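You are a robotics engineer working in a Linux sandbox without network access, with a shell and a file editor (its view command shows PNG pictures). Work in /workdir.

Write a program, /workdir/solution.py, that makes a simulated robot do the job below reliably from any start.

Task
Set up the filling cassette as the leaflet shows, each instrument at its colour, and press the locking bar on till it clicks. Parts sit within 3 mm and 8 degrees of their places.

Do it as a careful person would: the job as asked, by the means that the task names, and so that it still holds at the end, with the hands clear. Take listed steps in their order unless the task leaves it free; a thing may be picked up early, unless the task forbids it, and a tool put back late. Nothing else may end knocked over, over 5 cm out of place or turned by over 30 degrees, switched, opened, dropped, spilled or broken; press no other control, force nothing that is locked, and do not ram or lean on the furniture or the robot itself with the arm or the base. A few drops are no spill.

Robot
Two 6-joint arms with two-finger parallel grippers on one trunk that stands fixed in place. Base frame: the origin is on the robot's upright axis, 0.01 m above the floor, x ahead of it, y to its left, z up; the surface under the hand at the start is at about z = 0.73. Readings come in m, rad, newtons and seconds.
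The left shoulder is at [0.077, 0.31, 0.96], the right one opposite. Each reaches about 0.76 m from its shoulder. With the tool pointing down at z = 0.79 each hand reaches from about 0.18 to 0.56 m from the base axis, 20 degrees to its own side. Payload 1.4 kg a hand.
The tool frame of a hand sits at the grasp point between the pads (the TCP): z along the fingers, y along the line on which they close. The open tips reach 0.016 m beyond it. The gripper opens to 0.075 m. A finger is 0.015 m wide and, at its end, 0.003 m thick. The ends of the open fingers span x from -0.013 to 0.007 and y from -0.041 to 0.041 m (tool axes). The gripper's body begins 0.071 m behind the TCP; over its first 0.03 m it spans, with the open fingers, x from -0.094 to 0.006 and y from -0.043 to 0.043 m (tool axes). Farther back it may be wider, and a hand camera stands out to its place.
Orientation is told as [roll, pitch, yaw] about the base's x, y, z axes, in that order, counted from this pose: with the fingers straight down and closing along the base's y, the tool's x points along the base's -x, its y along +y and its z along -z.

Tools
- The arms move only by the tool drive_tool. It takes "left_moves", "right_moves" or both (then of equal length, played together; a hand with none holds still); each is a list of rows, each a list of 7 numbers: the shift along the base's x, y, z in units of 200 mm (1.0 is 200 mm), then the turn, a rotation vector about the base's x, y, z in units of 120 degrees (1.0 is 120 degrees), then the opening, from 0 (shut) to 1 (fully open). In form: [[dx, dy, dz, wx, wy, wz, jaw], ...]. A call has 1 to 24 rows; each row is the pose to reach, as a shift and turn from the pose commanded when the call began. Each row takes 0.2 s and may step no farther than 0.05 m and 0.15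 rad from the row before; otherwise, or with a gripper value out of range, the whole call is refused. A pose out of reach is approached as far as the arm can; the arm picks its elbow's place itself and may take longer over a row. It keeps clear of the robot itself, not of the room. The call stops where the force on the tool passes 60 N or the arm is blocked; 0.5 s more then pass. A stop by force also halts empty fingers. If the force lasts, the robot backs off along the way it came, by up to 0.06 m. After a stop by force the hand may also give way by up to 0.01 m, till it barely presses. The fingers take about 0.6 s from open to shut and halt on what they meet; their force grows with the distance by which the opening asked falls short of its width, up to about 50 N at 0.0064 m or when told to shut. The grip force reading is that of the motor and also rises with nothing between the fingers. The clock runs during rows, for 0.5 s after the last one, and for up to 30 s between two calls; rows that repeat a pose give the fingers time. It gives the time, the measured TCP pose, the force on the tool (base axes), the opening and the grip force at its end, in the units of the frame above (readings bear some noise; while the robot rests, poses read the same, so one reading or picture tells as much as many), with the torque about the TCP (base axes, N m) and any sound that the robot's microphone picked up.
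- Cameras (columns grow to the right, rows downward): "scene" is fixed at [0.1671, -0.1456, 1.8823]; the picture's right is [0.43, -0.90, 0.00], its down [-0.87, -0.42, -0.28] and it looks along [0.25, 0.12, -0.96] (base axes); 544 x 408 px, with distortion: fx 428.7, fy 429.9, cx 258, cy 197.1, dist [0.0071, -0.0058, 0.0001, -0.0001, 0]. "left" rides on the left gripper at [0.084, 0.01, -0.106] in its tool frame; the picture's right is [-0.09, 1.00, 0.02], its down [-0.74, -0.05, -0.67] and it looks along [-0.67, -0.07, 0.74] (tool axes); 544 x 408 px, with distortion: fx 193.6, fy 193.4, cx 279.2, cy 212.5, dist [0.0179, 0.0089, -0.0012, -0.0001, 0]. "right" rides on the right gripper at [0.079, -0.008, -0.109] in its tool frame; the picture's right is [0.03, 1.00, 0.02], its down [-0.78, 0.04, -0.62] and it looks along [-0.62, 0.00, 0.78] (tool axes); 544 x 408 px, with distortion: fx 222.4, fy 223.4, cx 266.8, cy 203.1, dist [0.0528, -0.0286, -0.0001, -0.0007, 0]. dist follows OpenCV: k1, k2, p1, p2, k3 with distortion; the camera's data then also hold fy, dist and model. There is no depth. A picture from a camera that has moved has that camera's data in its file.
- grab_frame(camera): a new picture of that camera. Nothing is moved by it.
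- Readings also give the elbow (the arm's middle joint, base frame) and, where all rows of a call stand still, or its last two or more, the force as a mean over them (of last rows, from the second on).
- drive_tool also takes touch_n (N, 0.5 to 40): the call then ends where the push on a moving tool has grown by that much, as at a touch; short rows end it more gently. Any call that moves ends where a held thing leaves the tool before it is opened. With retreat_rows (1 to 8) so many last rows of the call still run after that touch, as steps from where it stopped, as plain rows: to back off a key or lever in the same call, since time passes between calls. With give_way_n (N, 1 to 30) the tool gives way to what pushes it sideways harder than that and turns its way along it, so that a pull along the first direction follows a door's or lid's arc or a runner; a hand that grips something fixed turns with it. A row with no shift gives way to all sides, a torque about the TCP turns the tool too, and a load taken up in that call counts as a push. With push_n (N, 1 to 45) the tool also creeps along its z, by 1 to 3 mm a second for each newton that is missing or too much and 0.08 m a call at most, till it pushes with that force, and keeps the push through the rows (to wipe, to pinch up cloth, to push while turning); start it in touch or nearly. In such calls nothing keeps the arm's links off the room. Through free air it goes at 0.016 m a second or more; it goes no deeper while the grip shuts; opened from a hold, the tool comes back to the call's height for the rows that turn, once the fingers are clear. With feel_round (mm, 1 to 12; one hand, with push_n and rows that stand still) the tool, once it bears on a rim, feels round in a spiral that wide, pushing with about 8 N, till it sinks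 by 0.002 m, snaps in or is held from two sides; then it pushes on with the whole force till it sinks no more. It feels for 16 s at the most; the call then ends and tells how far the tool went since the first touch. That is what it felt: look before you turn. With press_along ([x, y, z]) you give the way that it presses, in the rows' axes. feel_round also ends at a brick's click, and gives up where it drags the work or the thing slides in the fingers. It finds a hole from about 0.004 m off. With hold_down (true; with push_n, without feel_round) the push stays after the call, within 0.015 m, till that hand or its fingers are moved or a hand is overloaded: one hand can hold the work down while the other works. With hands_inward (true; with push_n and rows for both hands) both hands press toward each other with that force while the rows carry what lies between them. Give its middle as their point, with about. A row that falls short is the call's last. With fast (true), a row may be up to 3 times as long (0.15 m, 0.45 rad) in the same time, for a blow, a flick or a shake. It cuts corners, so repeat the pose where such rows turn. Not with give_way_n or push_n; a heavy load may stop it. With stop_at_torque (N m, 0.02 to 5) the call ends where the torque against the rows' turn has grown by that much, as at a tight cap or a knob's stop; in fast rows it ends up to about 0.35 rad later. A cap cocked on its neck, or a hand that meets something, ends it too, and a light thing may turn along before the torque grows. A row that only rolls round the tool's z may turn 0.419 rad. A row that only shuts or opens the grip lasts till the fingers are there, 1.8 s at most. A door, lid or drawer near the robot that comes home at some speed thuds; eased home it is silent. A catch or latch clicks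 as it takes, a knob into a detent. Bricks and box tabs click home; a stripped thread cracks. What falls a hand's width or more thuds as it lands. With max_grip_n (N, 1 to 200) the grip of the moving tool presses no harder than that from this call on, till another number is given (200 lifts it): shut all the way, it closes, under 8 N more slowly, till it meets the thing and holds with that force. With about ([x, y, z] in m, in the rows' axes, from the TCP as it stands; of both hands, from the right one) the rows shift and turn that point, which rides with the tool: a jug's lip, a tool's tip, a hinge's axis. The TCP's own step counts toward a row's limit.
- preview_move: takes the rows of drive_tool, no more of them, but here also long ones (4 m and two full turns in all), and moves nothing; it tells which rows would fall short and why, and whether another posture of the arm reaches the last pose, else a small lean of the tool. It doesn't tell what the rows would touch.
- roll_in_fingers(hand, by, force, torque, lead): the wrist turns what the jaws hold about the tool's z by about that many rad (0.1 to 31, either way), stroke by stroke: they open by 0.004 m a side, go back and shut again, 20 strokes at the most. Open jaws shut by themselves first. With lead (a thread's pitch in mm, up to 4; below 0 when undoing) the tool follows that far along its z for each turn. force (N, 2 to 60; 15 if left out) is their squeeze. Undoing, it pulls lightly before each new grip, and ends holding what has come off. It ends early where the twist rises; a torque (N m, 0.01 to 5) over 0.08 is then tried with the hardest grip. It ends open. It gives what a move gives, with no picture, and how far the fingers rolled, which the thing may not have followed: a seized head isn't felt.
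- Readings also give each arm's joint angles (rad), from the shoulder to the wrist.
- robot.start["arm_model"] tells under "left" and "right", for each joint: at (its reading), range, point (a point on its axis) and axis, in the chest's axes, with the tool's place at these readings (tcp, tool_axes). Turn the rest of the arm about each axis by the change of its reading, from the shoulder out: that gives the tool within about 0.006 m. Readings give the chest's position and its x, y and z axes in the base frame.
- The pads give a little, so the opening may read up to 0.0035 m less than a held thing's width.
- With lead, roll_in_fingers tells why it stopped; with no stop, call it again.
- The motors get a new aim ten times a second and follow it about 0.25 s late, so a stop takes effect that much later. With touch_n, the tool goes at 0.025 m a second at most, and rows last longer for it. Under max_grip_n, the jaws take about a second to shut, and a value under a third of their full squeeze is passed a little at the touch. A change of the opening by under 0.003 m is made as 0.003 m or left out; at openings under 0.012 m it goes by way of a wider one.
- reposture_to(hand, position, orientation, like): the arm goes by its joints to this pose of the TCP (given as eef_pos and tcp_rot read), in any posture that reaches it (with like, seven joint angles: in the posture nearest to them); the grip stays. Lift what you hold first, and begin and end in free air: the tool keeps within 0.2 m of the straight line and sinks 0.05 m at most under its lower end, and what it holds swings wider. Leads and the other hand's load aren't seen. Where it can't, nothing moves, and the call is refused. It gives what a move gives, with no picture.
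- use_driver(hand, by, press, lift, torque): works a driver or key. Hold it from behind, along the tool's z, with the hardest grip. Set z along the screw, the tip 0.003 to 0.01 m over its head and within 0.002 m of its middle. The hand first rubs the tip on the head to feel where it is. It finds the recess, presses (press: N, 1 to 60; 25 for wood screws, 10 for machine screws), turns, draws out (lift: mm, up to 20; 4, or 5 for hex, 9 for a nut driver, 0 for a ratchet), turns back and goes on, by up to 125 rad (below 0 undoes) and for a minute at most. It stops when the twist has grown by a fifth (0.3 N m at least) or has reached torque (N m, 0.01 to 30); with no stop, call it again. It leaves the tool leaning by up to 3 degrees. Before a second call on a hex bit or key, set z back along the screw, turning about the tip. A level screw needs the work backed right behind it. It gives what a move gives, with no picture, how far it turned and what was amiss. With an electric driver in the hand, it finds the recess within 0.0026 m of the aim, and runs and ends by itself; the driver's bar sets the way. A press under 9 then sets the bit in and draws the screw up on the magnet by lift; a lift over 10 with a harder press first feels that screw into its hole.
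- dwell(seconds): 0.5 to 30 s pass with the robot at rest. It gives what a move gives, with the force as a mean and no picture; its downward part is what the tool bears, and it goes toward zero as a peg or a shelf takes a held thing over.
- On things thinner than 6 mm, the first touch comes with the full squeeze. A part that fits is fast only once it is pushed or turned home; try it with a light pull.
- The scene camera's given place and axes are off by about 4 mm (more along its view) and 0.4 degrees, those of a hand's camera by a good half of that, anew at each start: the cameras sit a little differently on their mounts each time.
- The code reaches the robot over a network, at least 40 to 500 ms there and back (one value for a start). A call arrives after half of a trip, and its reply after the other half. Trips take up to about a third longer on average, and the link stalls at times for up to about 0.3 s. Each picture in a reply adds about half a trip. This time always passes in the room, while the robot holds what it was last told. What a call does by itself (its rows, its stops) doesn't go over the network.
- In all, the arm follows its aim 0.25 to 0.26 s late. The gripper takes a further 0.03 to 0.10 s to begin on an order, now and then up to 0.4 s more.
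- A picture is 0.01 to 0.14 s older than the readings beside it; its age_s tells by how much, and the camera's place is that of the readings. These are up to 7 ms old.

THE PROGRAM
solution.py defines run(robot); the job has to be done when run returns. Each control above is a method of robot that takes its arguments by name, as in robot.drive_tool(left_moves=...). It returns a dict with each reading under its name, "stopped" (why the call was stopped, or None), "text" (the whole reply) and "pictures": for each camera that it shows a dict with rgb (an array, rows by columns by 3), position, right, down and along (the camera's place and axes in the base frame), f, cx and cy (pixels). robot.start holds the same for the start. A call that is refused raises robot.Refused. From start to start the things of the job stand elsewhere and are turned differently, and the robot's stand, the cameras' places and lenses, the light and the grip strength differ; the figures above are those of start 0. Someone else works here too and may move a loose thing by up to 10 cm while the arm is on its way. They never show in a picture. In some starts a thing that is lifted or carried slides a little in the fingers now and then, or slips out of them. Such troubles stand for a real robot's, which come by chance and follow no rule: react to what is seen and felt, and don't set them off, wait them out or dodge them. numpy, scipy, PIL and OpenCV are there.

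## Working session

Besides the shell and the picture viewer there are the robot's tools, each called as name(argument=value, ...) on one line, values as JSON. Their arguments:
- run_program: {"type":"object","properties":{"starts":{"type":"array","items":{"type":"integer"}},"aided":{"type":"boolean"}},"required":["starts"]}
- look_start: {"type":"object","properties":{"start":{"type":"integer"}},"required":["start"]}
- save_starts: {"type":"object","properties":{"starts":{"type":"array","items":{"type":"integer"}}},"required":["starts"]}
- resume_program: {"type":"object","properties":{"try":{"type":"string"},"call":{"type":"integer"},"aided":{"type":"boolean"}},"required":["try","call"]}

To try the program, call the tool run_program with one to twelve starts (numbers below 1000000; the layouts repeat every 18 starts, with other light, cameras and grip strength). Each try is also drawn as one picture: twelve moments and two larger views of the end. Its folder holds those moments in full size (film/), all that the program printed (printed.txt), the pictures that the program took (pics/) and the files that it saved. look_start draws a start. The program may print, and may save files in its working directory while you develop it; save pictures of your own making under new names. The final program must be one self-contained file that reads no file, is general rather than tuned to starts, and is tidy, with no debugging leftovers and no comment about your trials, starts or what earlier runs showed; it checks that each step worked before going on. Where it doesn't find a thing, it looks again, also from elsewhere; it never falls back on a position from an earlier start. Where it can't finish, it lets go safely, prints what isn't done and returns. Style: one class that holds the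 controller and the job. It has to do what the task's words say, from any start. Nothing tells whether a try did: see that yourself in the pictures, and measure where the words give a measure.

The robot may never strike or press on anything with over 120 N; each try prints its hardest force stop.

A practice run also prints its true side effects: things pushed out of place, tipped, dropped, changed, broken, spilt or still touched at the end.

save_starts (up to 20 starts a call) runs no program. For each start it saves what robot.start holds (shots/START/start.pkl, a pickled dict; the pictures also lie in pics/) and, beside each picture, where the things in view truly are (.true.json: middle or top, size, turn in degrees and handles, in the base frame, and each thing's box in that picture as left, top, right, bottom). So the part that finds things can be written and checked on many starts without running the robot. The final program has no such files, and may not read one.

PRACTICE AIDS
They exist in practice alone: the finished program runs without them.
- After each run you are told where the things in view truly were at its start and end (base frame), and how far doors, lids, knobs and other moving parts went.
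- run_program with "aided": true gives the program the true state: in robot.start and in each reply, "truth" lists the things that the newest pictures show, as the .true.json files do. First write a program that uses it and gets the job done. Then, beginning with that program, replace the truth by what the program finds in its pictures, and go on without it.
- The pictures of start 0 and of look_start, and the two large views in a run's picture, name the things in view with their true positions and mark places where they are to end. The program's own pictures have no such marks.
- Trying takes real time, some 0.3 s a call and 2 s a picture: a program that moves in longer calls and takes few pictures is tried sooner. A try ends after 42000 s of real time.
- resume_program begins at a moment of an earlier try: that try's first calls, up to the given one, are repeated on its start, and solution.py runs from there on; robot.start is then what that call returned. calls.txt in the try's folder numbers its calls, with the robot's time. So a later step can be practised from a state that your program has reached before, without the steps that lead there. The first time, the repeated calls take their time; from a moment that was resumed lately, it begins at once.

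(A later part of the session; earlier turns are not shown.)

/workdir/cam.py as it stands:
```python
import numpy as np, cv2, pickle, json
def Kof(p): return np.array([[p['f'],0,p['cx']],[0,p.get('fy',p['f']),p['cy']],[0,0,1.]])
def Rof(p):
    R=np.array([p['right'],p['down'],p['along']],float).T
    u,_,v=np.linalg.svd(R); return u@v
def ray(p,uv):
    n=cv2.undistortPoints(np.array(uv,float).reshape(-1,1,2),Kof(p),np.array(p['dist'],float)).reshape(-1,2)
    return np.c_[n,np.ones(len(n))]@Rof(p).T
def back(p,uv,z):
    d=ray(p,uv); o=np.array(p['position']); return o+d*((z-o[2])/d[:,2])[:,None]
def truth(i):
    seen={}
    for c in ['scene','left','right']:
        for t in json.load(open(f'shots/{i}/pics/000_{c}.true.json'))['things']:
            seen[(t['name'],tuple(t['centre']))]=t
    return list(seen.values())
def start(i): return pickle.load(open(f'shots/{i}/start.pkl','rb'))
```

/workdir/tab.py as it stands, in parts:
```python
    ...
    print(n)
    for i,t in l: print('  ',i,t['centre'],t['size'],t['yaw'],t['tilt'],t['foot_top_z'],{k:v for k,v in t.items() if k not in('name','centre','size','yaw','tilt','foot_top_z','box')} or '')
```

View /workdir/v/a.png

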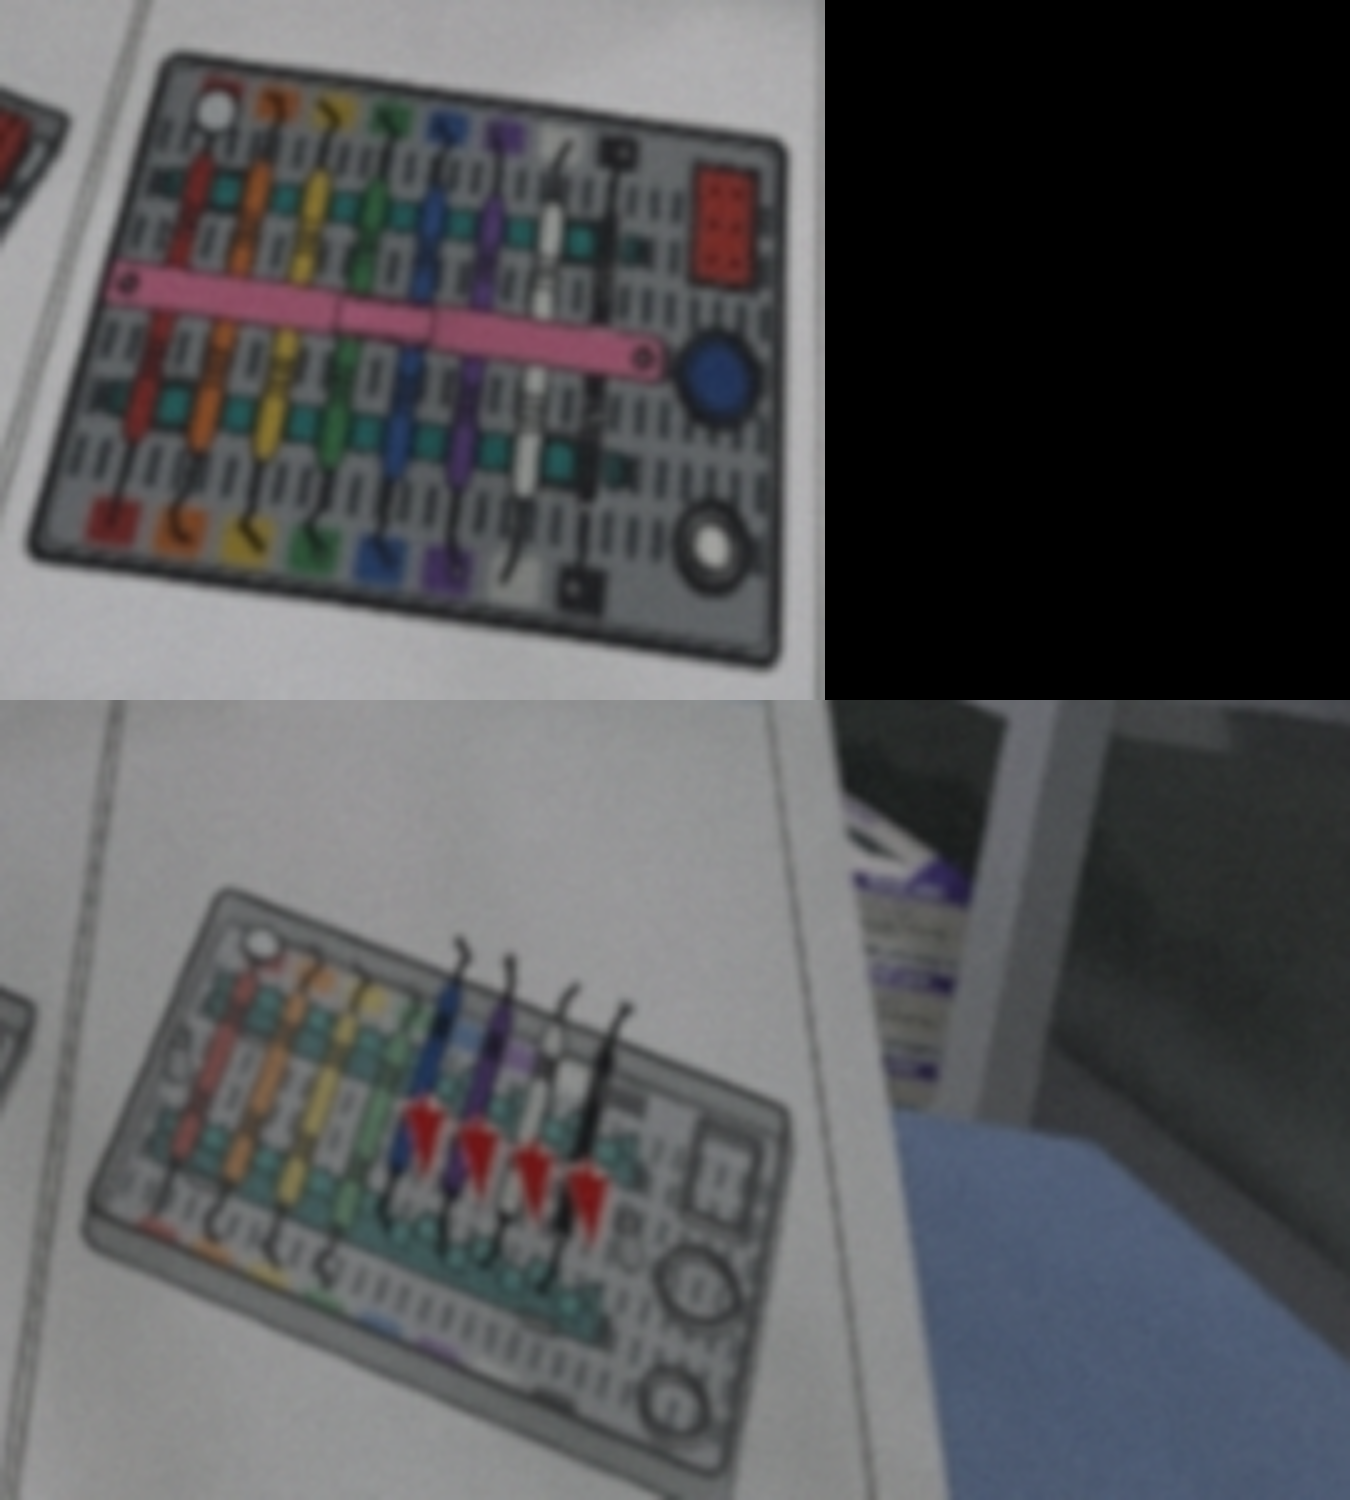

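View /workdir/v/b.png

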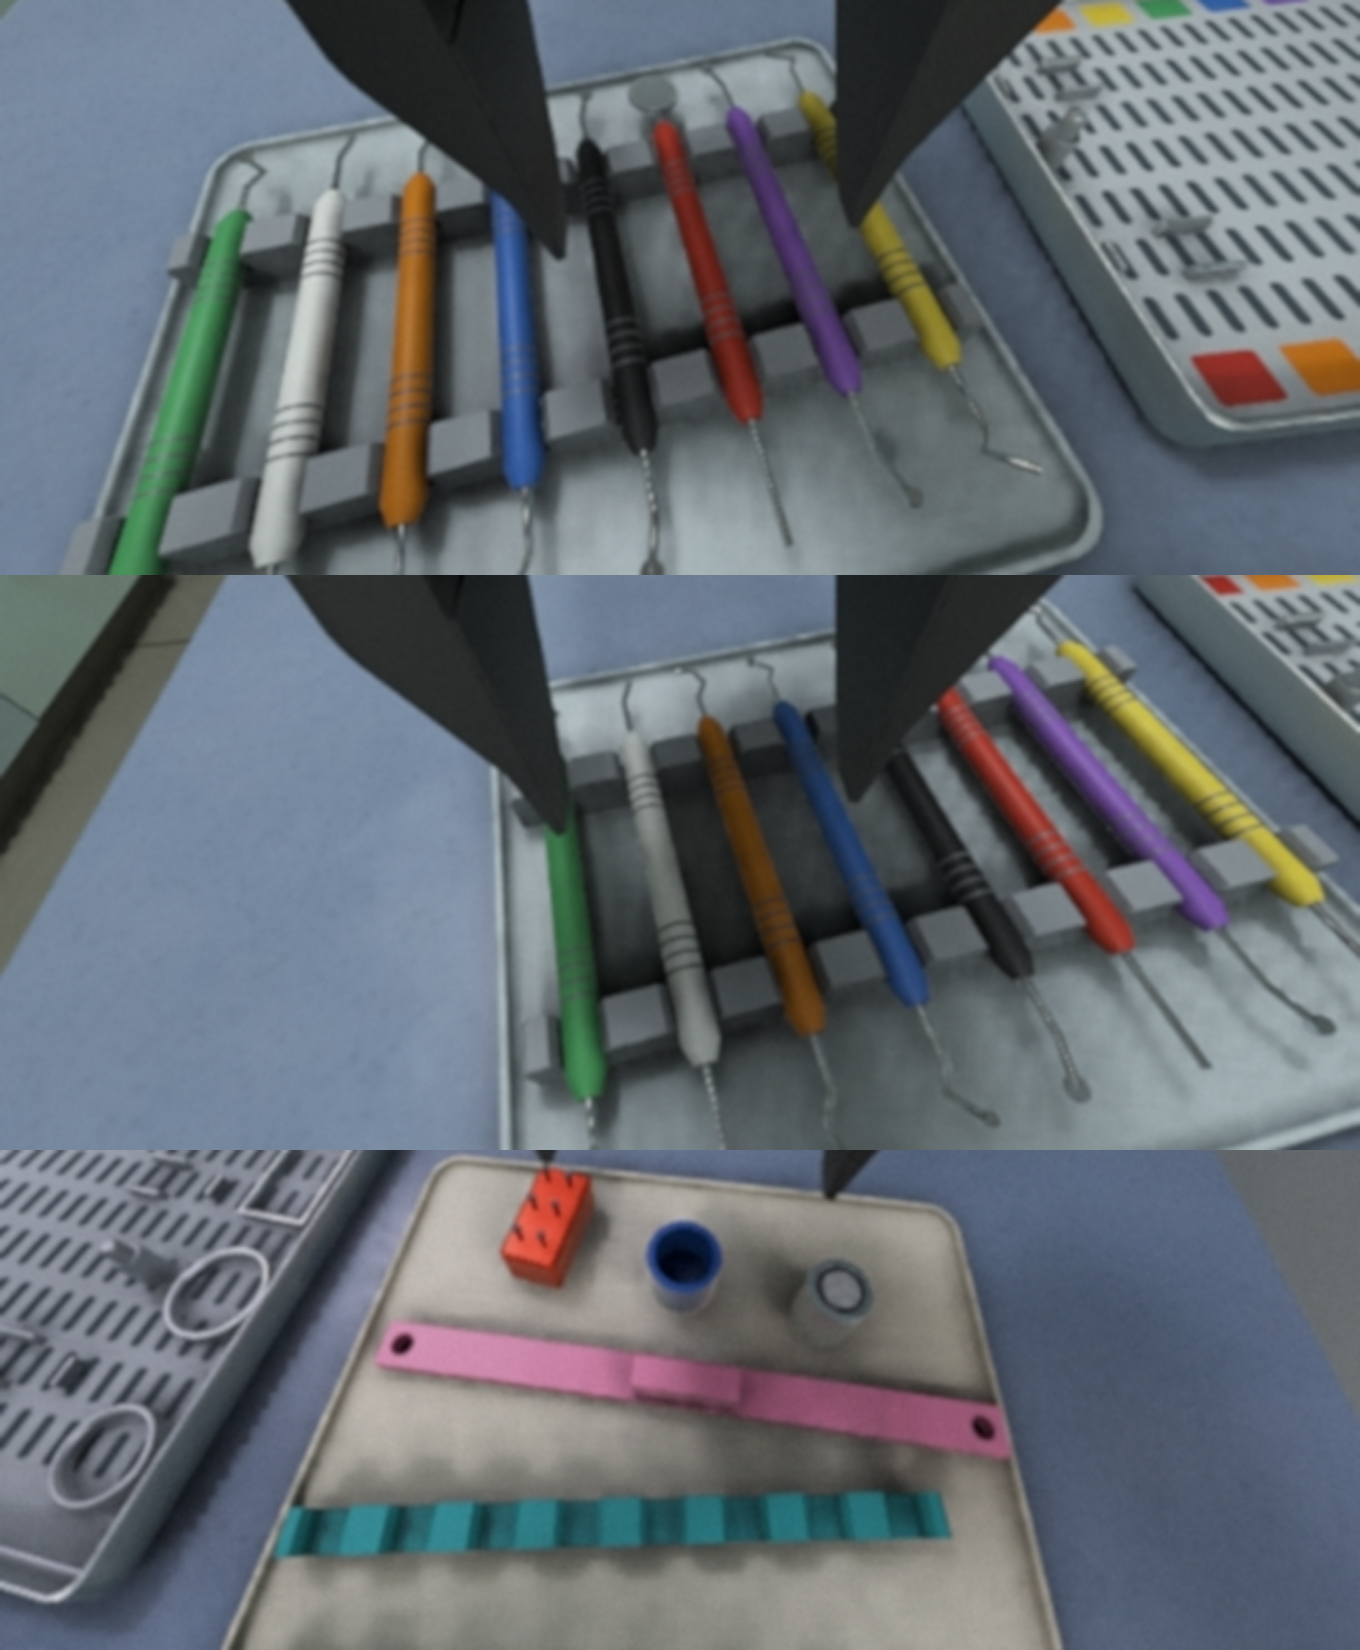

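save_starts(starts=[18,19,20,21,22,23,24,25,26,27,28,29,30,31,32,33,34,35])

```text
shots/18: start.pkl, pics/000_scene.true.json, pics/000_right.true.json, pics/000_left.true.json
shots/19: start.pkl, pics/000_scene.true.json, pics/000_right.true.json, pics/000_left.true.json
shots/20: start.pkl, pics/000_scene.true.json, pics/000_right.true.json, pics/000_left.true.json
shots/21: start.pkl, pics/000_scene.true.json, pics/000_right.true.json, pics/000_left.true.json
shots/22: start.pkl, pics/000_scene.true.json, pics/000_right.true.json, pics/000_left.true.json
shots/23: start.pkl, pics/000_scene.true.json, pics/000_right.true.json, pics/000_left.true.json
shots/24: start.pkl, pics/000_scene.true.json, pics/000_right.true.json, pics/000_left.true.json
shots/25: start.pkl, pics/000_scene.true.json, pics/000_right.true.json, pics/000_left.true.json
shots/26: start.pkl, pics/000_scene.true.json, pics/000_right.true.json, pics/000_left.true.json
shots/27: start.pkl, pics/000_scene.true.json, pics/000_right.true.json, pics/000_left.true.json
shots/28: start.pkl, pics/000_scene.true.json, pics/000_right.true.json, pics/000_left.true.json
shots/29: start.pkl, pics/000_scene.true.json, pics/000_right.true.json, pics/000_left.true.json
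shots/30: start.pkl, pics/000_scene.true.json, pics/000_right.true.json, pics/000_left.true.json
shots/31: start.pkl, pics/000_scene.true.json, pics/000_right.true.json, pics/000_left.true.json
shots/32: start.pkl, pics/000_scene.true.json, pics/000_right.true.json, pics/000_left.true.json
shots/33: start.pkl, pics/000_scene.true.json, pics/000_right.true.json, pics/000_left.true.json
shots/34: start.pkl, pics/000_scene.true.json, pics/000_right.true.json, pics/000_left.true.json
shots/35: start.pkl, pics/000_scene.true.json, pics/000_right.true.json, pics/000_left.true.json
```

```bash
cd /workdir; cat > kin.py <<'E'
import numpy as np
from scipy.spatial.transform import Rotation as Rot
DOWN=np.diag([-1.,1,-1])
def ori(r,p,y): return Rot.from_euler('xyz',[r,p,y]).as_matrix()@DOWN
def rot(v):
    v=np.asarray(v,float); a=np.linalg.norm(v)
    if a<1e-12: return np.eye(3)
    x,y,z=v/a; K=np.array([[0,-z,y],[z,0,-x],[-y,x,0]])
    return np.eye(3)+np.sin(a)*K+(1-np.cos(a))*K@K
def pose(p=(0,0,0),R=np.eye(3)):
    T=np.eye(4); T[:3,:3]=R; T[:3,3]=p; return T
J=[0,1,3,4,5,6]
class Kin:
    def __init__(s,start,h):
        m=start['arm_model'][h]; c=np.array(start['chest position'])
        s.at=np.array(m['at'])[J]; s.range=np.array(m['range'])[J]
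        s.pt=np.array(m['point'])[J]+c; s.ax=np.array(m['axis'])[J]; s.ax/=np.linalg.norm(s.ax,axis=1)[:,None]
        u,_,v=np.linalg.svd(np.array(m['tool_axes']).T)
        s.home=pose(np.array(m['tcp'])+c,u@v)
    def chain(s,q):
        T=np.eye(4); P=[];A=[]
        for p,a,d in zip(s.pt,s.ax,q-s.at):
            P.append(T[:3,:3]@p+T[:3,3]); A.append(T[:3,:3]@a)
            R=rot(a*d); T=T@pose(p-R@p,R)
        return T@s.home,np.array(P),np.array(A)
    def fk(s,q): return s.chain(q)[0]
    def ik(s,T,q):
        q=np.array(q,float)
        for _ in range(60):
            F,P,A=s.chain(q)
            e=np.r_[T[:3,3]-F[:3,3],0.2*Rot.from_matrix(T[:3,:3]@F[:3,:3].T).as_rotvec()]
            if np.linalg.norm(e)<1e-6: return q
            Jm=np.vstack([np.cross(A,F[:3,3]-P).T,0.2*A.T])
            d=np.linalg.solve(Jm.T@Jm+1e-5*np.eye(6),Jm.T@e)
            q=np.clip(q+d*min(1,0.4/np.abs(d).max()),s.range[:,0],s.range[:,1]); q[2]=max(q[2],0.3)
        return None
E
python3 - <<'E'
from cam import *; from kin import *
np.set_printoptions(precision=4,suppress=True,linewidth=150)
for i in [0,5,10,12]:
  for k in (i,i+18):
    print(k,[(t['name'][:6],t['centre'],t['size'][0],t['yaw'],t['tilt']) for t in truth(k) if t['name'] in('filling cassette','locking bar','liner cup','white liner applicator')])
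for k in range(18,36): print(k,[(t['name'][:6],t['yaw'],t['tilt']) for t in truth(k) if t['tilt']>10 or t['name']=='filling cassette'],end='; ')
L=pickle.load(open('runs/003_start3/log.pkl','rb'))
for h in ['left','right']:
    k=Kin(start(3),h)
    T,P,A=k.chain(np.array([0,0,0,0,np.pi/2,0])); print(T,P,A,sep='\n')
    for r in L[::6]:
        if 'clock' in r:
            T=k.fk(np.array(r[h+'_joint angles'])[J]); print(T[:3,3]-r[h+'_eef_pos'],Rot.from_matrix(T[:3,:3]@ori(*r[h+'_tcp_rot']).T).as_rotvec())
for i in range(0,36,3):
    d=start(i)
    for h in ['left','right']:
        p=d['pictures'][h]; R=ori(*d[h+'_tcp_rot']); print(i,h,R.T@(p['position']-d[h+'_eef_pos']),R.T@p['along'],R.T@p['right'],p['f'],p['model'],p['rgb'].shape)
E
```

```text
0 [('fillin', [0.468, -0.162, 0.749], 0.301, 98.0, 0), ('white ', [0.475, 0.235, 0.752], 0.011, -84.0, 6), ('liner ', [0.587, -0.458, 0.751], 0.031, -168.0, 0), ('lockin', [0.546, -0.482, 0.747], 0.243, 99.0, 0)]
18 [('fillin', [0.468, -0.162, 0.749], 0.301, 98.0, 0), ('white ', [0.475, 0.235, 0.752], 0.011, -84.0, 6), ('liner ', [0.587, -0.458, 0.751], 0.031, -168.0, 0), ('lockin', [0.546, -0.482, 0.747], 0.243, 99.0, 0)]
5 [('fillin', [0.414, 0.006, 0.761], 0.299, -87.0, 0), ('white ', [0.448, 0.383, 0.765], 0.011, -89.0, 6), ('liner ', [0.516, -0.322, 0.763], 0.031, 93.0, 0), ('lockin', [0.465, -0.305, 0.757], 0.242, 92.0, 90)]
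23 [('fillin', [0.414, 0.006, 0.761], 0.299, -87.0, 0), ('white ', [0.448, 0.383, 0.765], 0.011, -89.0, 6), ('liner ', [0.516, -0.322, 0.763], 0.031, 93.0, 0), ('lockin', [0.465, -0.305, 0.757], 0.242, 92.0, 90)]
10 [('fillin', [0.506, -0.07, 0.756], 0.289, 155.0, 0), ('white ', [0.511, 0.308, 0.759], 0.01, -87.0, 6), ('liner ', [0.569, -0.42, 0.758], 0.03, 60.0, 0), ('lockin', [0.511, -0.407, 0.754], 0.233, 87.0, 0)]
28 [('fillin', [0.506, -0.07, 0.756], 0.289, 155.0, 0), ('white ', [0.511, 0.308, 0.759], 0.01, -87.0, 6), ('liner ', [0.569, -0.42, 0.758], 0.03, 60.0, 0), ('lockin', [0.511, -0.407, 0.754], 0.233, 87.0, 0)]
12 [('fillin', [0.524, -0.045, 0.758], 0.268, 11.0, 0), ('white ', [0.52, 0.27, 0.761], 0.01, -95.0, 6), ('liner ', [0.62, -0.412, 0.761], 0.028, -109.0, 0), ('lockin', [0.56, -0.371, 0.757], 0.216, 87.0, 0)]
30 [('fillin', [0.524, -0.045, 0.758], 0.268, 11.0, 0), ('white ', [0.52, 0.27, 0.761], 0.01, -95.0, 6), ('liner ', [0.62, -0.412, 0.761], 0.028, -109.0, 0), ('lockin', [0.56, -0.371, 0.757], 0.216, 87.0, 0)]
18 [('fillin', 98.0, 0)]; 19 [('fillin', -86.0, 0)]; 20 [('fillin', -80.0, 0)]; 21 [('fillin', -91.0, 0)]; 22 [('fillin', -94.0, 0)]; 23 [('fillin', -87.0, 0), ('lockin', 92.0, 90)]; 24 [('fillin', -83.0, 0)]; 25 [('fillin', -87.0, 0)]; 26 [('fillin', -84.0, 0)]; 27 [('fillin', -95.0, 0)]; 28 [('fillin', 155.0, 0)]; 29 [('fillin', 178.0, 0)]; 30 [('fillin', 11.0, 0)]; 31 [('fillin', -96.0, 0)]; 32 [('fillin', -84.0, 0)]; 33 [('fillin', -98.0, 0)]; 34 [('fillin', -88.0, 0)]; 35 [('fillin', -85.0, 0)]; [[ 1.     -0.     -0.      0.0642]
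 [ 0.      1.     -0.0001  0.3   ]
 [ 0.      0.0001  1.      1.7095]
 [ 0.      0.      0.      1.    ]]
[[ 0.0601  0.3     0.9192]
 [ 0.0801  0.3     0.9601]
 [ 0.0801  0.2999  1.2241]
 [ 0.0202  0.3     1.4692]
 [-0.0193  0.3     1.5432]
 [ 0.0202  0.3     1.5785]]
[[ 0.      0.     -1.    ]
 [-0.      1.      0.    ]
 [-0.      1.     -0.    ]
 [-0.      1.      0.    ]
 [-1.     -0.      0.    ]
 [ 0.      0.0001 -1.    ]]
[-0.      0.0002  0.0001] [0.0011 0.0008 0.001 ]
[ 0.0004 -0.0002  0.0001] [-0.0013 -0.0007  0.001 ]
[ 0.0001 -0.0004  0.0001] [-0.0012  0.0001  0.0011]
[-0.0002 -0.0003 -0.    ] [ 0.0005  0.0012 -0.0009]
[-0.0003 -0.0002 -0.    ] [0.0005 0.0012 0.0011]
[-0.0003 -0.0002 -0.    ] [0.0005 0.0012 0.0011]
[[ 1.     -0.0002  0.0001  0.0641]
 [ 0.0002  1.     -0.0001 -0.3   ]
 [-0.0001  0.0001  1.      1.7093]
 [ 0.      0.      0.      1.    ]]
[[ 0.0601 -0.3     0.9192]
 [ 0.0802 -0.3     0.9601]
 [ 0.0801 -0.3     1.2241]
 [ 0.0201 -0.3     1.469 ]
 [-0.0194 -0.3     1.5431]
 [ 0.0202 -0.3     1.5783]]
[[ 0.      0.      1.    ]
 [-0.0001  1.      0.    ]
 [-0.0001  1.     -0.    ]
 [-0.0001  1.     -0.    ]
 [ 1.      0.0002 -0.    ]
 [ 0.0001 -0.0001  1.    ]]
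[-0.0002 -0.0001 -0.0001] [ 0.      0.0004 -0.    ]
[-0.0001 -0.     -0.0001] [ 0.      0.0004 -0.    ]
[-0.0002 -0.0001 -0.0001] [ 0.      0.0004 -0.    ]
[ 0.0001 -0.0001 -0.0001] [ 0.0003  0.0001 -0.002 ]
[ 0.0002  0.0002 -0.0001] [-0.0001  0.0011  0.0006]
[0.0001 0.0003 0.0007] [ 0.0005 -0.0013 -0.0005]
0 left [ 0.0833  0.0104 -0.1058] [-0.6653 -0.0728  0.743 ] [-0.086   0.996   0.0206] 193.6 radial (408, 544, 3)
0 right [ 0.0794 -0.0076 -0.1094] [-0.6232 -0.001   0.782 ] [0.0286 0.9993 0.024 ] 222.4 radial (408, 544, 3)
3 left [ 0.085   0.0116 -0.1095] [-0.6165 -0.0456  0.786 ] [-0.1118  0.9933 -0.0301] 223.9 radial (408, 544, 3)
3 right [ 0.0843 -0.002  -0.1127] [-0.6356  0.0599  0.7697] [0.1333 0.9905 0.033 ] 218.9 radial (408, 544, 3)
6 left [ 0.0796  0.0084 -0.1111] [-0.6625 -0.0583  0.7468] [-0.1204  0.9924 -0.0293] 200.3 radial (408, 544, 3)
6 right [ 0.0788 -0.0049 -0.1095] [-0.5448  0.0831  0.8344] [0.1661 0.986  0.0103] 200.4 radial (408, 544, 3)
9 left [ 0.0852  0.0055 -0.1094] [-0.5499  0.0109  0.8352] [-0.1164  0.9892 -0.0895] 232.6 radial (408, 544, 3)
9 right [ 0.0838 -0.0077 -0.1078] [-0.5954  0.0332  0.8028] [0.1198 0.9916 0.0478] 218.7 radial (408, 544, 3)
12 left [ 0.0861  0.0044 -0.1098] [-0.6147 -0.0468  0.7875] [-0.063   0.998   0.0102] 220.6 radial (408, 544, 3)
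12 right [ 0.0791 -0.0107 -0.1116] [-0.6068  0.0302  0.7943] [0.0967 0.9946 0.0361] 235.2 radial (408, 544, 3)
15 left [ 0.0806  0.006  -0.1106] [-0.6097 -0.0041  0.7926] [-0.0571  0.9976 -0.0388] 221.4 radial (408, 544, 3)
15 right [ 0.0852 -0.0041 -0.1088] [-0.5872  0.0317  0.8088] [0.0735 0.9972 0.0141] 207.1 radial (408, 544, 3)
18 left [ 0.0855  0.0097 -0.1104] [-0.6638 -0.0045  0.7479] [-0.0359  0.999  -0.0258] 243.3 radial (408, 544, 3)
18 right [ 0.0834 -0.0109 -0.112 ] [-0.644   0.0373  0.764 ] [0.148  0.986  0.0767] 220.3 radial (408, 544, 3)
21 left [ 0.08    0.0103 -0.1058] [-0.5711 -0.1033  0.8144] [-0.1449  0.9891  0.0238] 219.3 radial (408, 544, 3)
21 right [ 0.0861 -0.0112 -0.1111] [-0.5616  0.0784  0.8237] [ 0.0269  0.9968 -0.0765] 229.7 radial (408, 544, 3)
24 left [ 0.0764  0.014  -0.1088] [-0.6269 -0.0282  0.7785] [-0.1281  0.9895 -0.0673] 198.8 radial (408, 544, 3)
24 right [ 0.085  -0.0106 -0.1074] [-0.5872  0.0038  0.8095] [0.06   0.9974 0.0387] 220.5 radial (408, 544, 3)
27 left [ 0.085   0.0054 -0.1111] [-0.5786 -0.0856  0.811 ] [-0.0838  0.9954  0.0453] 225.2 radial (408, 544, 3)
27 right [ 0.0811 -0.0052 -0.1082] [-0.5547  0.0343  0.8314] [0.0744 0.9972 0.0084] 238.0 radial (408, 544, 3)
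30 left [ 0.0779  0.0098 -0.1084] [-0.6576 -0.0646  0.7506] [-0.0789  0.9968  0.0165] 232.3 radial (408, 544, 3)
30 right [ 0.0829 -0.0101 -0.1081] [-0.5963  0.0111  0.8026] [0.1146 0.9909 0.0713] 226.2 radial (408, 544, 3)
33 left [ 0.0866  0.0032 -0.1082] [-0.6503 -0.047   0.7583] [-0.1591  0.9844 -0.0754] 240.9 radial (408, 544, 3)
33 right [ 0.0761 -0.0032 -0.1061] [-0.5591  0.0445  0.8279] [0.1699 0.9836 0.0619] 226.1 radial (408, 544, 3)
```

```bash
cd /workdir; cat > kin.py <<'E'
import numpy as np
from scipy.spatial.transform import Rotation as Rot
DOWN=np.diag([-1.,1,-1])
def ori(r,p,y): return Rot.from_euler('xyz',[r,p,y]).as_matrix()@DOWN
def rot(v):
    v=np.asarray(v,float); a=np.linalg.norm(v)
    if a<1e-12: return np.eye(3)
    x,y,z=v/a; K=np.array([[0,-z,y],[z,0,-x],[-y,x,0]])
    return np.eye(3)+np.sin(a)*K+(1-np.cos(a))*K@K
def rv(R): return Rot.from_matrix(R).as_rotvec()
def pose(p=(0,0,0),R=np.eye(3)):
    T=np.eye(4); T[:3,:3]=R; T[:3,3]=p; return T
J=[0,1,3,4,5,6]
SG={'left':-1,'right':1}
def canon(h,q7):
    q=np.array(q7)[J].astype(float); q[4]-=np.pi/2; q[[0,4,5]]*=SG[h]; return q
OFF=np.array([[0,0,0],[.02,0,0],[0,0,.264],[-.06,0,.245],[0,0,.074],[0,0,0]])
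AX=np.array([[0,0,1],[0,1,0],[0,1,0],[0,1,0],[1,0,0],[0,0,1.]])
def chain(h,q):
    T=pose([.06,-.3*SG[h],.96]); P=[];A=[]
    for o,a,x in zip(OFF,AX,q):
        T=T@pose(o,rot(a*x)); P.append(T[:3,3].copy()); A.append(T[:3,:3]@a)
    return T@pose([.044,0,.1663]),np.array(P),np.array(A)
def fk(h,q): return chain(h,q)[0]
def ik(h,T):
    W=(T@[-.044,0,-.1663,1])[:3]-[.06,-.3*SG[h],.96]
    q1=np.arctan2(W[1],W[0]); M=rot([0,0,-q1])@T[:3,:3]
    q5=-np.arcsin(M[1,2]); ph=np.arctan2(M[0,2],M[2,2])%(2*np.pi); q6=np.arctan2(M[1,0],M[1,1])
    r=np.hypot(W[0],W[1])-.02-.074*np.sin(ph); z=W[2]-.074*np.cos(ph)
    L1,L2=.264,np.hypot(.06,.245); c=(r*r+z*z-L1*L1-L2*L2)/(2*L1*L2)
    if abs(c)>1: return None
    e=np.arccos(c); q2=np.arctan2(r,z)-np.arctan2(L2*np.sin(e),L1+L2*c); q3=e+np.arctan2(.06,.245)
    q=np.array([q1,q2,q3,ph-q2-q3,q5,q6])
    if abs(q[3])>1.53 or abs(q6)>2.05 or q3>3.05: return None
    return q
def read(h,r): return pose(r[h+'_eef_pos'],ori(*r[h+'_tcp_rot']))
E
cat > xp.py <<'E'
import pickle
from kin import *
D=np.radians
class X:
    def __init__(s,robot):
        s.r=robot; s.log=[]; s.last=robot.start; s.pics=[]
        s.cmd={h:[read(h,robot.start),1.0] for h in('left','right')}
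    def rows(s,h,Ts,jaw=None,**k):
        T0,j0=s.cmd[h]; jaw=j0 if jaw is None else jaw
        rows=[[float(x) for x in (*((T[:3,3]-T0[:3,3])/.2),*(rv(T[:3,:3]@T0[:3,:3].T)/D(120)),jaw)] for T in Ts]
        rep=s.r.drive_tool(**{h+'_moves':rows},**k); s.cmd[h]=[Ts[-1],jaw]; rep['cmd']=Ts[-1]; rep['hand']=h
        if rep['stopped']: print('stopped',rep['stopped'])
        s.log.append(rep); s.last=rep; return rep
    def go(s,h,T,jaw=None,**k):
        T0=s.cmd[h][0]; d=T[:3,3]-T0[:3,3]; w=rv(T[:3,:3]@T0[:3,:3].T)
        n=int(max(1,np.ceil(np.linalg.norm(d)/0.04),np.ceil(np.linalg.norm(w)/0.14)))
        return s.rows(h,[pose(T0[:3,3]+d*i/n,rot(w*i/n)@T0[:3,:3]) for i in range(1,n+1)],jaw,**k)
    def pic(s,c,tag=''):
        p=s.r.grab_frame(camera=c)['pictures'][c]; p['cam']=c; p['read']={k:v for k,v in s.last.items() if k!='pictures'}; p['tag']=tag; s.pics.append(p); return p
    def save(s): pickle.dump((s.log,s.pics),open('log.pkl','wb'))
E
cat > solution.py <<'E'
import sys; sys.path.insert(0,'/workdir')
from xp import *
def run(robot):
    x=X(robot); rng=np.random.default_rng(1)
    c=np.array([t for t in robot.start['truth'] if t['name']=='filling cassette'][0]['centre'])
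    park={'left':pose([.25,.47,.97],ori(0,0,0)),'right':pose([.25,-.47,.97],ori(0,0,0))}
    for h in park: x.go(h,park[h])
    x.pic('scene')
    for h in park:
        Ts=[]
        while len(Ts)<30:
            R=ori(*D([rng.uniform(-25,25),rng.uniform(-30,15),rng.uniform(-110,110)]))
            aim=c+[rng.uniform(-.05,.05),rng.uniform(-.12,.12),-.015]
            d=R@[-.3,0,.95]; cam=aim-d*rng.uniform(.15,.3)
            T=pose(cam-R@[.08,0,-.11],R); q=ik(h,T)
            if q is None or q[2]<.6 or T[2,3]<c[2]+.07 or T[0,3]>c[0]+.1 or (T@[-.1,0,-.07,1])[0]>c[0]+.17: continue
            Ts.append((q[5],T))
        Ts.sort(key=lambda a:a[0])
        for _,T in Ts:
            x.go(h,T); x.pic(h,'cal')
        x.go(h,pose([c[0]-.05,c[1],.9],ori(0,-.2,0)))
        for j in [1,.6,.4,.2,0]:
            x.go(h,x.cmd[h][0],j); x.pic(h,'jaw')
        x.go(h,park[h],1)
    x.save()
E
```

```text
(no output)
```

run_program(starts=[1,7,16], aided=true)

```text
start 1: the program ran to its end; ended at 116 s after 147 calls; force stops 0; side effects: none; picture: runs/005_start1/film.png
truly, at the start (base frame, m): filling cassette middle [0.45, 0.002, 0.751], turned -86.0 degrees; silicone rail middle [0.385, -0.34, 0.749], turned 97.0 degrees; silicone rail middle [0.416, -0.331, 0.749], turned -79.0 degrees; red mirror middle [0.427, 0.271, 0.754], turned -79.0 degrees; orange explorer middle [0.41, 0.362, 0.754], turned -79.0 degrees; yellow pocket probe middle [0.439, 0.211, 0.754], turned -79.0 degrees; green excavator middle [0.399, 0.421, 0.754], turned -79.0 degrees; blue plugger middle [0.416, 0.332, 0.754], turned -79.0 degrees; purple burnisher middle [0.433, 0.241, 0.754], turned -79.0 degrees; white liner applicator middle [0.405, 0.391, 0.754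], turned -79.0 degrees; black composite paddle middle [0.422, 0.301, 0.754], turned -79.0 degrees; red bur stand middle [0.515, -0.25, 0.758], turned 154.0 degrees; liner cup middle [0.506, -0.304, 0.753], turned 144.0 degrees; pellet holder middle [0.529, -0.395, 0.756], turned 120.0 degrees; locking bar middle [0.471, -0.321, 0.749], turned 95.0 degrees; cream fittings tray middle [0.455, -0.322, 0.738], turned -85.0 degrees
truly, at the end (base frame, m): filling cassette middle [0.45, 0.002, 0.751], turned -86.0 degrees; silicone rail middle [0.385, -0.34, 0.749], turned 97.0 degrees; silicone rail middle [0.416, -0.331, 0.749], turned -79.0 degrees; red mirror middle [0.427, 0.271, 0.754], turned -79.0 degrees; orange explorer middle [0.41, 0.362, 0.754], turned -79.0 degrees; yellow pocket probe middle [0.439, 0.211, 0.754], turned -79.0 degrees; green excavator middle [0.399, 0.421, 0.754], turned -79.0 degrees; blue plugger middle [0.416, 0.332, 0.754], turned -79.0 degrees; purple burnisher middle [0.433, 0.241, 0.754], turned -79.0 degrees; white liner applicator middle [0.405, 0.391, 0.754], turned -79.0 degrees; black composite paddle middle [0.422, 0.301, 0.754], turned -79.0 degrees; red bur stand middle [0.515, -0.25, 0.758], turned 154.0 degrees; liner cup middle [0.506, -0.304, 0.753], turned 144.0 degrees; pellet holder middle [0.529, -0.395, 0.756], turned 120.0 degrees; locking bar middle [0.471, -0.321, 0.749], turned 95.0 degrees; grey drying tray middle [0.419, 0.316, 0.746], turned -79.0 degrees

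start 7: the program ran to its end; ended at 127 s after 147 calls; force stops 0; side effects: none; picture: runs/005_start7/film.png
truly, at the start (base frame, m): filling cassette middle [0.358, 0.003, 0.761], turned -87.0 degrees; silicone rail middle [0.311, -0.283, 0.759], turned 91.0 degrees; silicone rail middle [0.355, -0.279, 0.759], turned 87.0 degrees; red mirror middle [0.393, 0.281, 0.764], turned -85.0 degrees; orange explorer middle [0.396, 0.253, 0.764], turned -85.0 degrees; yellow pocket probe middle [0.398, 0.225, 0.764], turned -85.0 degrees; green excavator middle [0.381, 0.421, 0.764], turned -85.0 degrees; blue plugger middle [0.388, 0.338, 0.764], turned -85.0 degrees; purple burnisher middle [0.386, 0.366, 0.764], turned -85.0 degrees; white liner applicator middle [0.383, 0.393, 0.764], turned -85.0 degrees; black composite paddle middle [0.391, 0.309, 0.764], turned -85.0 degrees; red bur stand middle [0.456, -0.222, 0.768], turned 116.0 degrees; liner cup middle [0.442, -0.269, 0.763], turned 9.0 degrees; pellet holder middle [0.446, -0.388, 0.767], turned -39.0 degrees; locking bar middle [0.382, -0.286, 0.759], turned -94.0 degrees; cream fittings tray middle [0.385, -0.3, 0.749], turned -91.0 degrees
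truly, at the end (base frame, m): filling cassette middle [0.358, 0.003, 0.761], turned -87.0 degrees; silicone rail middle [0.311, -0.283, 0.759], turned 91.0 degrees; silicone rail middle [0.355, -0.279, 0.759], turned 87.0 degrees; red mirror middle [0.393, 0.281, 0.764], turned -85.0 degrees; orange explorer middle [0.396, 0.253, 0.764], turned -85.0 degrees; yellow pocket probe middle [0.398, 0.225, 0.764], turned -85.0 degrees; green excavator middle [0.381, 0.421, 0.764], turned -85.0 degrees; blue plugger middle [0.388, 0.338, 0.764], turned -85.0 degrees; purple burnisher middle [0.386, 0.366, 0.764], turned -85.0 degrees; white liner applicator middle [0.383, 0.393, 0.764], turned -85.0 degrees; black composite paddle middle [0.391, 0.309, 0.764], turned -85.0 degrees; red bur stand middle [0.456, -0.222, 0.768], turned 116.0 degrees; liner cup middle [0.442, -0.269, 0.763], turned 9.0 degrees; pellet holder middle [0.446, -0.388, 0.767], turned -39.0 degrees; locking bar middle [0.382, -0.286, 0.759], turned -94.0 degrees; grey drying tray middle [0.389, 0.323, 0.757], turned -85.0 degrees

start 16: the program ran to its end; ended at 120 s after 147 calls; force stops 0; side effects: none; picture: runs/005_start16/film.png
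truly, at the start (base frame, m): filling cassette middle [0.393, -0.106, 0.753], turned -88.0 degrees; silicone rail middle [0.305, -0.424, 0.751], turned 91.0 degrees; silicone rail middle [0.347, -0.399, 0.751], turned 93.0 degrees; red mirror middle [0.378, 0.154, 0.756], turned -91.0 degrees; orange explorer middle [0.382, 0.275, 0.756], turned 89.0 degrees; yellow pocket probe middle [0.377, 0.093, 0.756], turned -91.0 degrees; green excavator middle [0.382, 0.306, 0.756], turned -91.0 degrees; blue plugger middle [0.38, 0.215, 0.756], turned -91.0 degrees; purple burnisher middle [0.378, 0.123, 0.756], turned -91.0 degrees; white liner applicator middle [0.381, 0.246, 0.756], turned 89.0 degrees; black composite paddle middle [0.379, 0.184, 0.756], turned -91.0 degrees; red bur stand middle [0.441, -0.352, 0.76], turned 92.0 degrees; liner cup middle [0.458, -0.422, 0.755], turned -148.0 degrees; pellet holder middle [0.448, -0.476, 0.758], turned 180.0 degrees; locking bar middle [0.396, -0.433, 0.751], turned 94.0 degrees; grey drying tray middle [0.38, 0.199, 0.748], turned -91.0 degrees
truly, at the end (base frame, m): filling cassette middle [0.393, -0.106, 0.753], turned -88.0 degrees; silicone rail middle [0.305, -0.424, 0.751], turned 91.0 degrees; silicone rail middle [0.347, -0.399, 0.751], turned 93.0 degrees; red mirror middle [0.378, 0.154, 0.756], turned -91.0 degrees; orange explorer middle [0.382, 0.275, 0.756], turned 89.0 degrees; yellow pocket probe middle [0.377, 0.093, 0.756], turned -91.0 degrees; green excavator middle [0.382, 0.306, 0.756], turned -91.0 degrees; blue plugger middle [0.38, 0.215, 0.756], turned -91.0 degrees; purple burnisher middle [0.378, 0.123, 0.756], turned -91.0 degrees; white liner applicator middle [0.381, 0.246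, 0.756], turned 89.0 degrees; black composite paddle middle [0.379, 0.184, 0.756], turned -91.0 degrees; red bur stand middle [0.441, -0.352, 0.76], turned 92.0 degrees; liner cup middle [0.458, -0.422, 0.755], turned -148.0 degrees; pellet holder middle [0.448, -0.476, 0.758], turned 180.0 degrees; locking bar middle [0.396, -0.433, 0.751], turned 94.0 degrees; cream fittings tray middle [0.388, -0.42, 0.739], turned -87.0 degrees
```

```bash
cd /workdir; cat > t1.py <<'E'
from cam import *; from kin import *
log,pics=pickle.load(open('runs/005_start16/log.pkl','rb'))
ims=[cv2.resize(p['rgb'][:260,:,::-1],None,fx=.5,fy=.5,interpolation=cv2.INTER_AREA) for p in pics[1:71:2]]
for i,m in enumerate(ims): cv2.putText(m,str(1+2*i),(2,14),0,.5,(0,255,255))
cv2.imwrite('v/a.png',np.vstack([np.hstack(ims[i*5:i*5+5]) for i in range(7)]))
E
python3 t1.py
```

```text
(no output)
```

View /workdir/v/a.png

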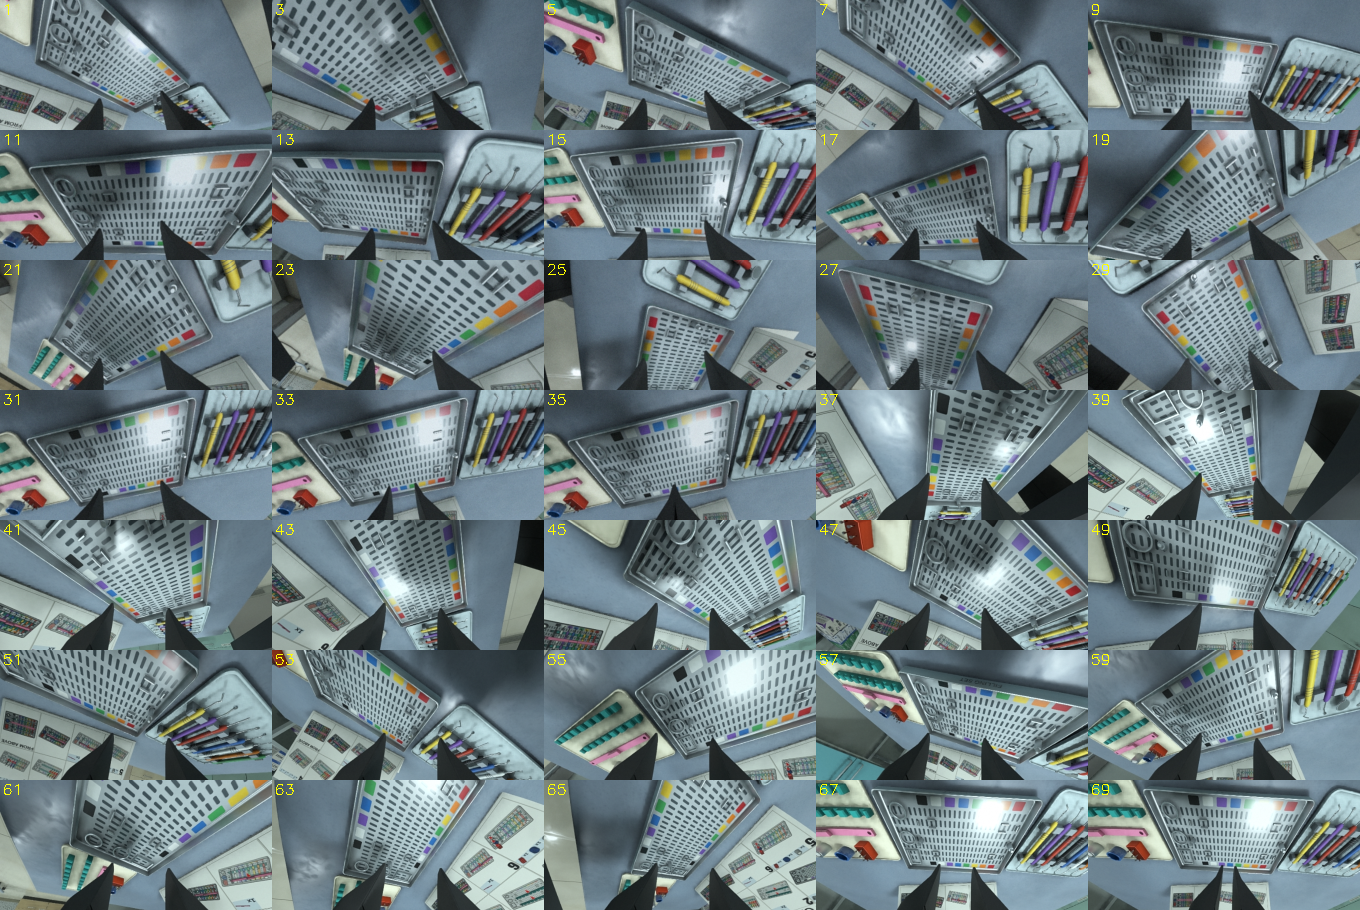

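```bash
cd /workdir; cat >> cam.py <<'E'
from kin import *
def campose(p): return pose(p['position'],Rof(p))
def proj(p,Xc):
    k1,k2,p1,p2,k3=p['dist']; z=np.maximum(Xc[...,2],1e-4); x=Xc[...,0]/z; y=Xc[...,1]/z; r=np.minimum(x*x+y*y,4); g=1+r*(k1+r*(k2+r*k3))
    return np.stack([p['f']*(x*g+2*p1*x*y+p2*(r+2*x*x))+p['cx'],p['fy']*(y*g+p1*(r+2*y*y)+2*p2*x*y)+p['cy']],-1)
def tf(T,X): return X@T[:3,:3].T+T[:3,3]
def ortho(p,Tco,s,z=0,box=(-160,160,-110,110),k=4):
    gx,gy=np.meshgrid(np.arange(box[0],box[1],1/k),np.arange(box[3],box[2],-1/k))
    Xc=tf(Tco,np.stack([gx,gy,0*gx+z],-1)*s/1000); uv=proj(p,Xc).astype(np.float32); uv[(Xc[...,0]**2+Xc[...,1]**2)>3.2*np.maximum(Xc[...,2],0)**2]=-9
    return cv2.remap(p['rgb'],uv[...,0],uv[...,1],cv2.INTER_CUBIC)
def grid(im,box,k,step=10):
    im=np.ascontiguousarray(im[...,::-1])
    for x in range(-(-box[0]//step)*step,box[1],step):
        cv2.putText(im,str(x),(int((x-box[0])*k)-10,10),0,.35,(0,255,255))
        for y in range(-(-box[2]//step)*step,box[3],step): cv2.circle(im,(int((x-box[0])*k),int((box[3]-y)*k)),1,(0,0,255),-1)
    for y in range(-(-box[2]//step)*step,box[3],step): cv2.putText(im,str(y),(0,int((box[3]-y)*k)+4),0,.35,(0,255,255))
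    return im
def cas_true(i):
    t=[t for t in truth(i%18) if t['name']=='filling cassette'][0]
    return pose([*t['centre'][:2],t['foot_top_z'][0]+.003],rot([0,0,np.radians(t['yaw'])])),t['size'][0]/.29
E
cat > t1.py <<'E'
from cam import *
log,pics=pickle.load(open('runs/005_start16/log.pkl','rb'))
T,s=cas_true(3); p=start(3)['pictures']['scene']
cv2.imwrite('v/a.png',grid(ortho(p,np.linalg.inv(campose(p))@T,s),(-160,160,-110,110),4))
E
python3 t1.py
```

```text
(no output)
```

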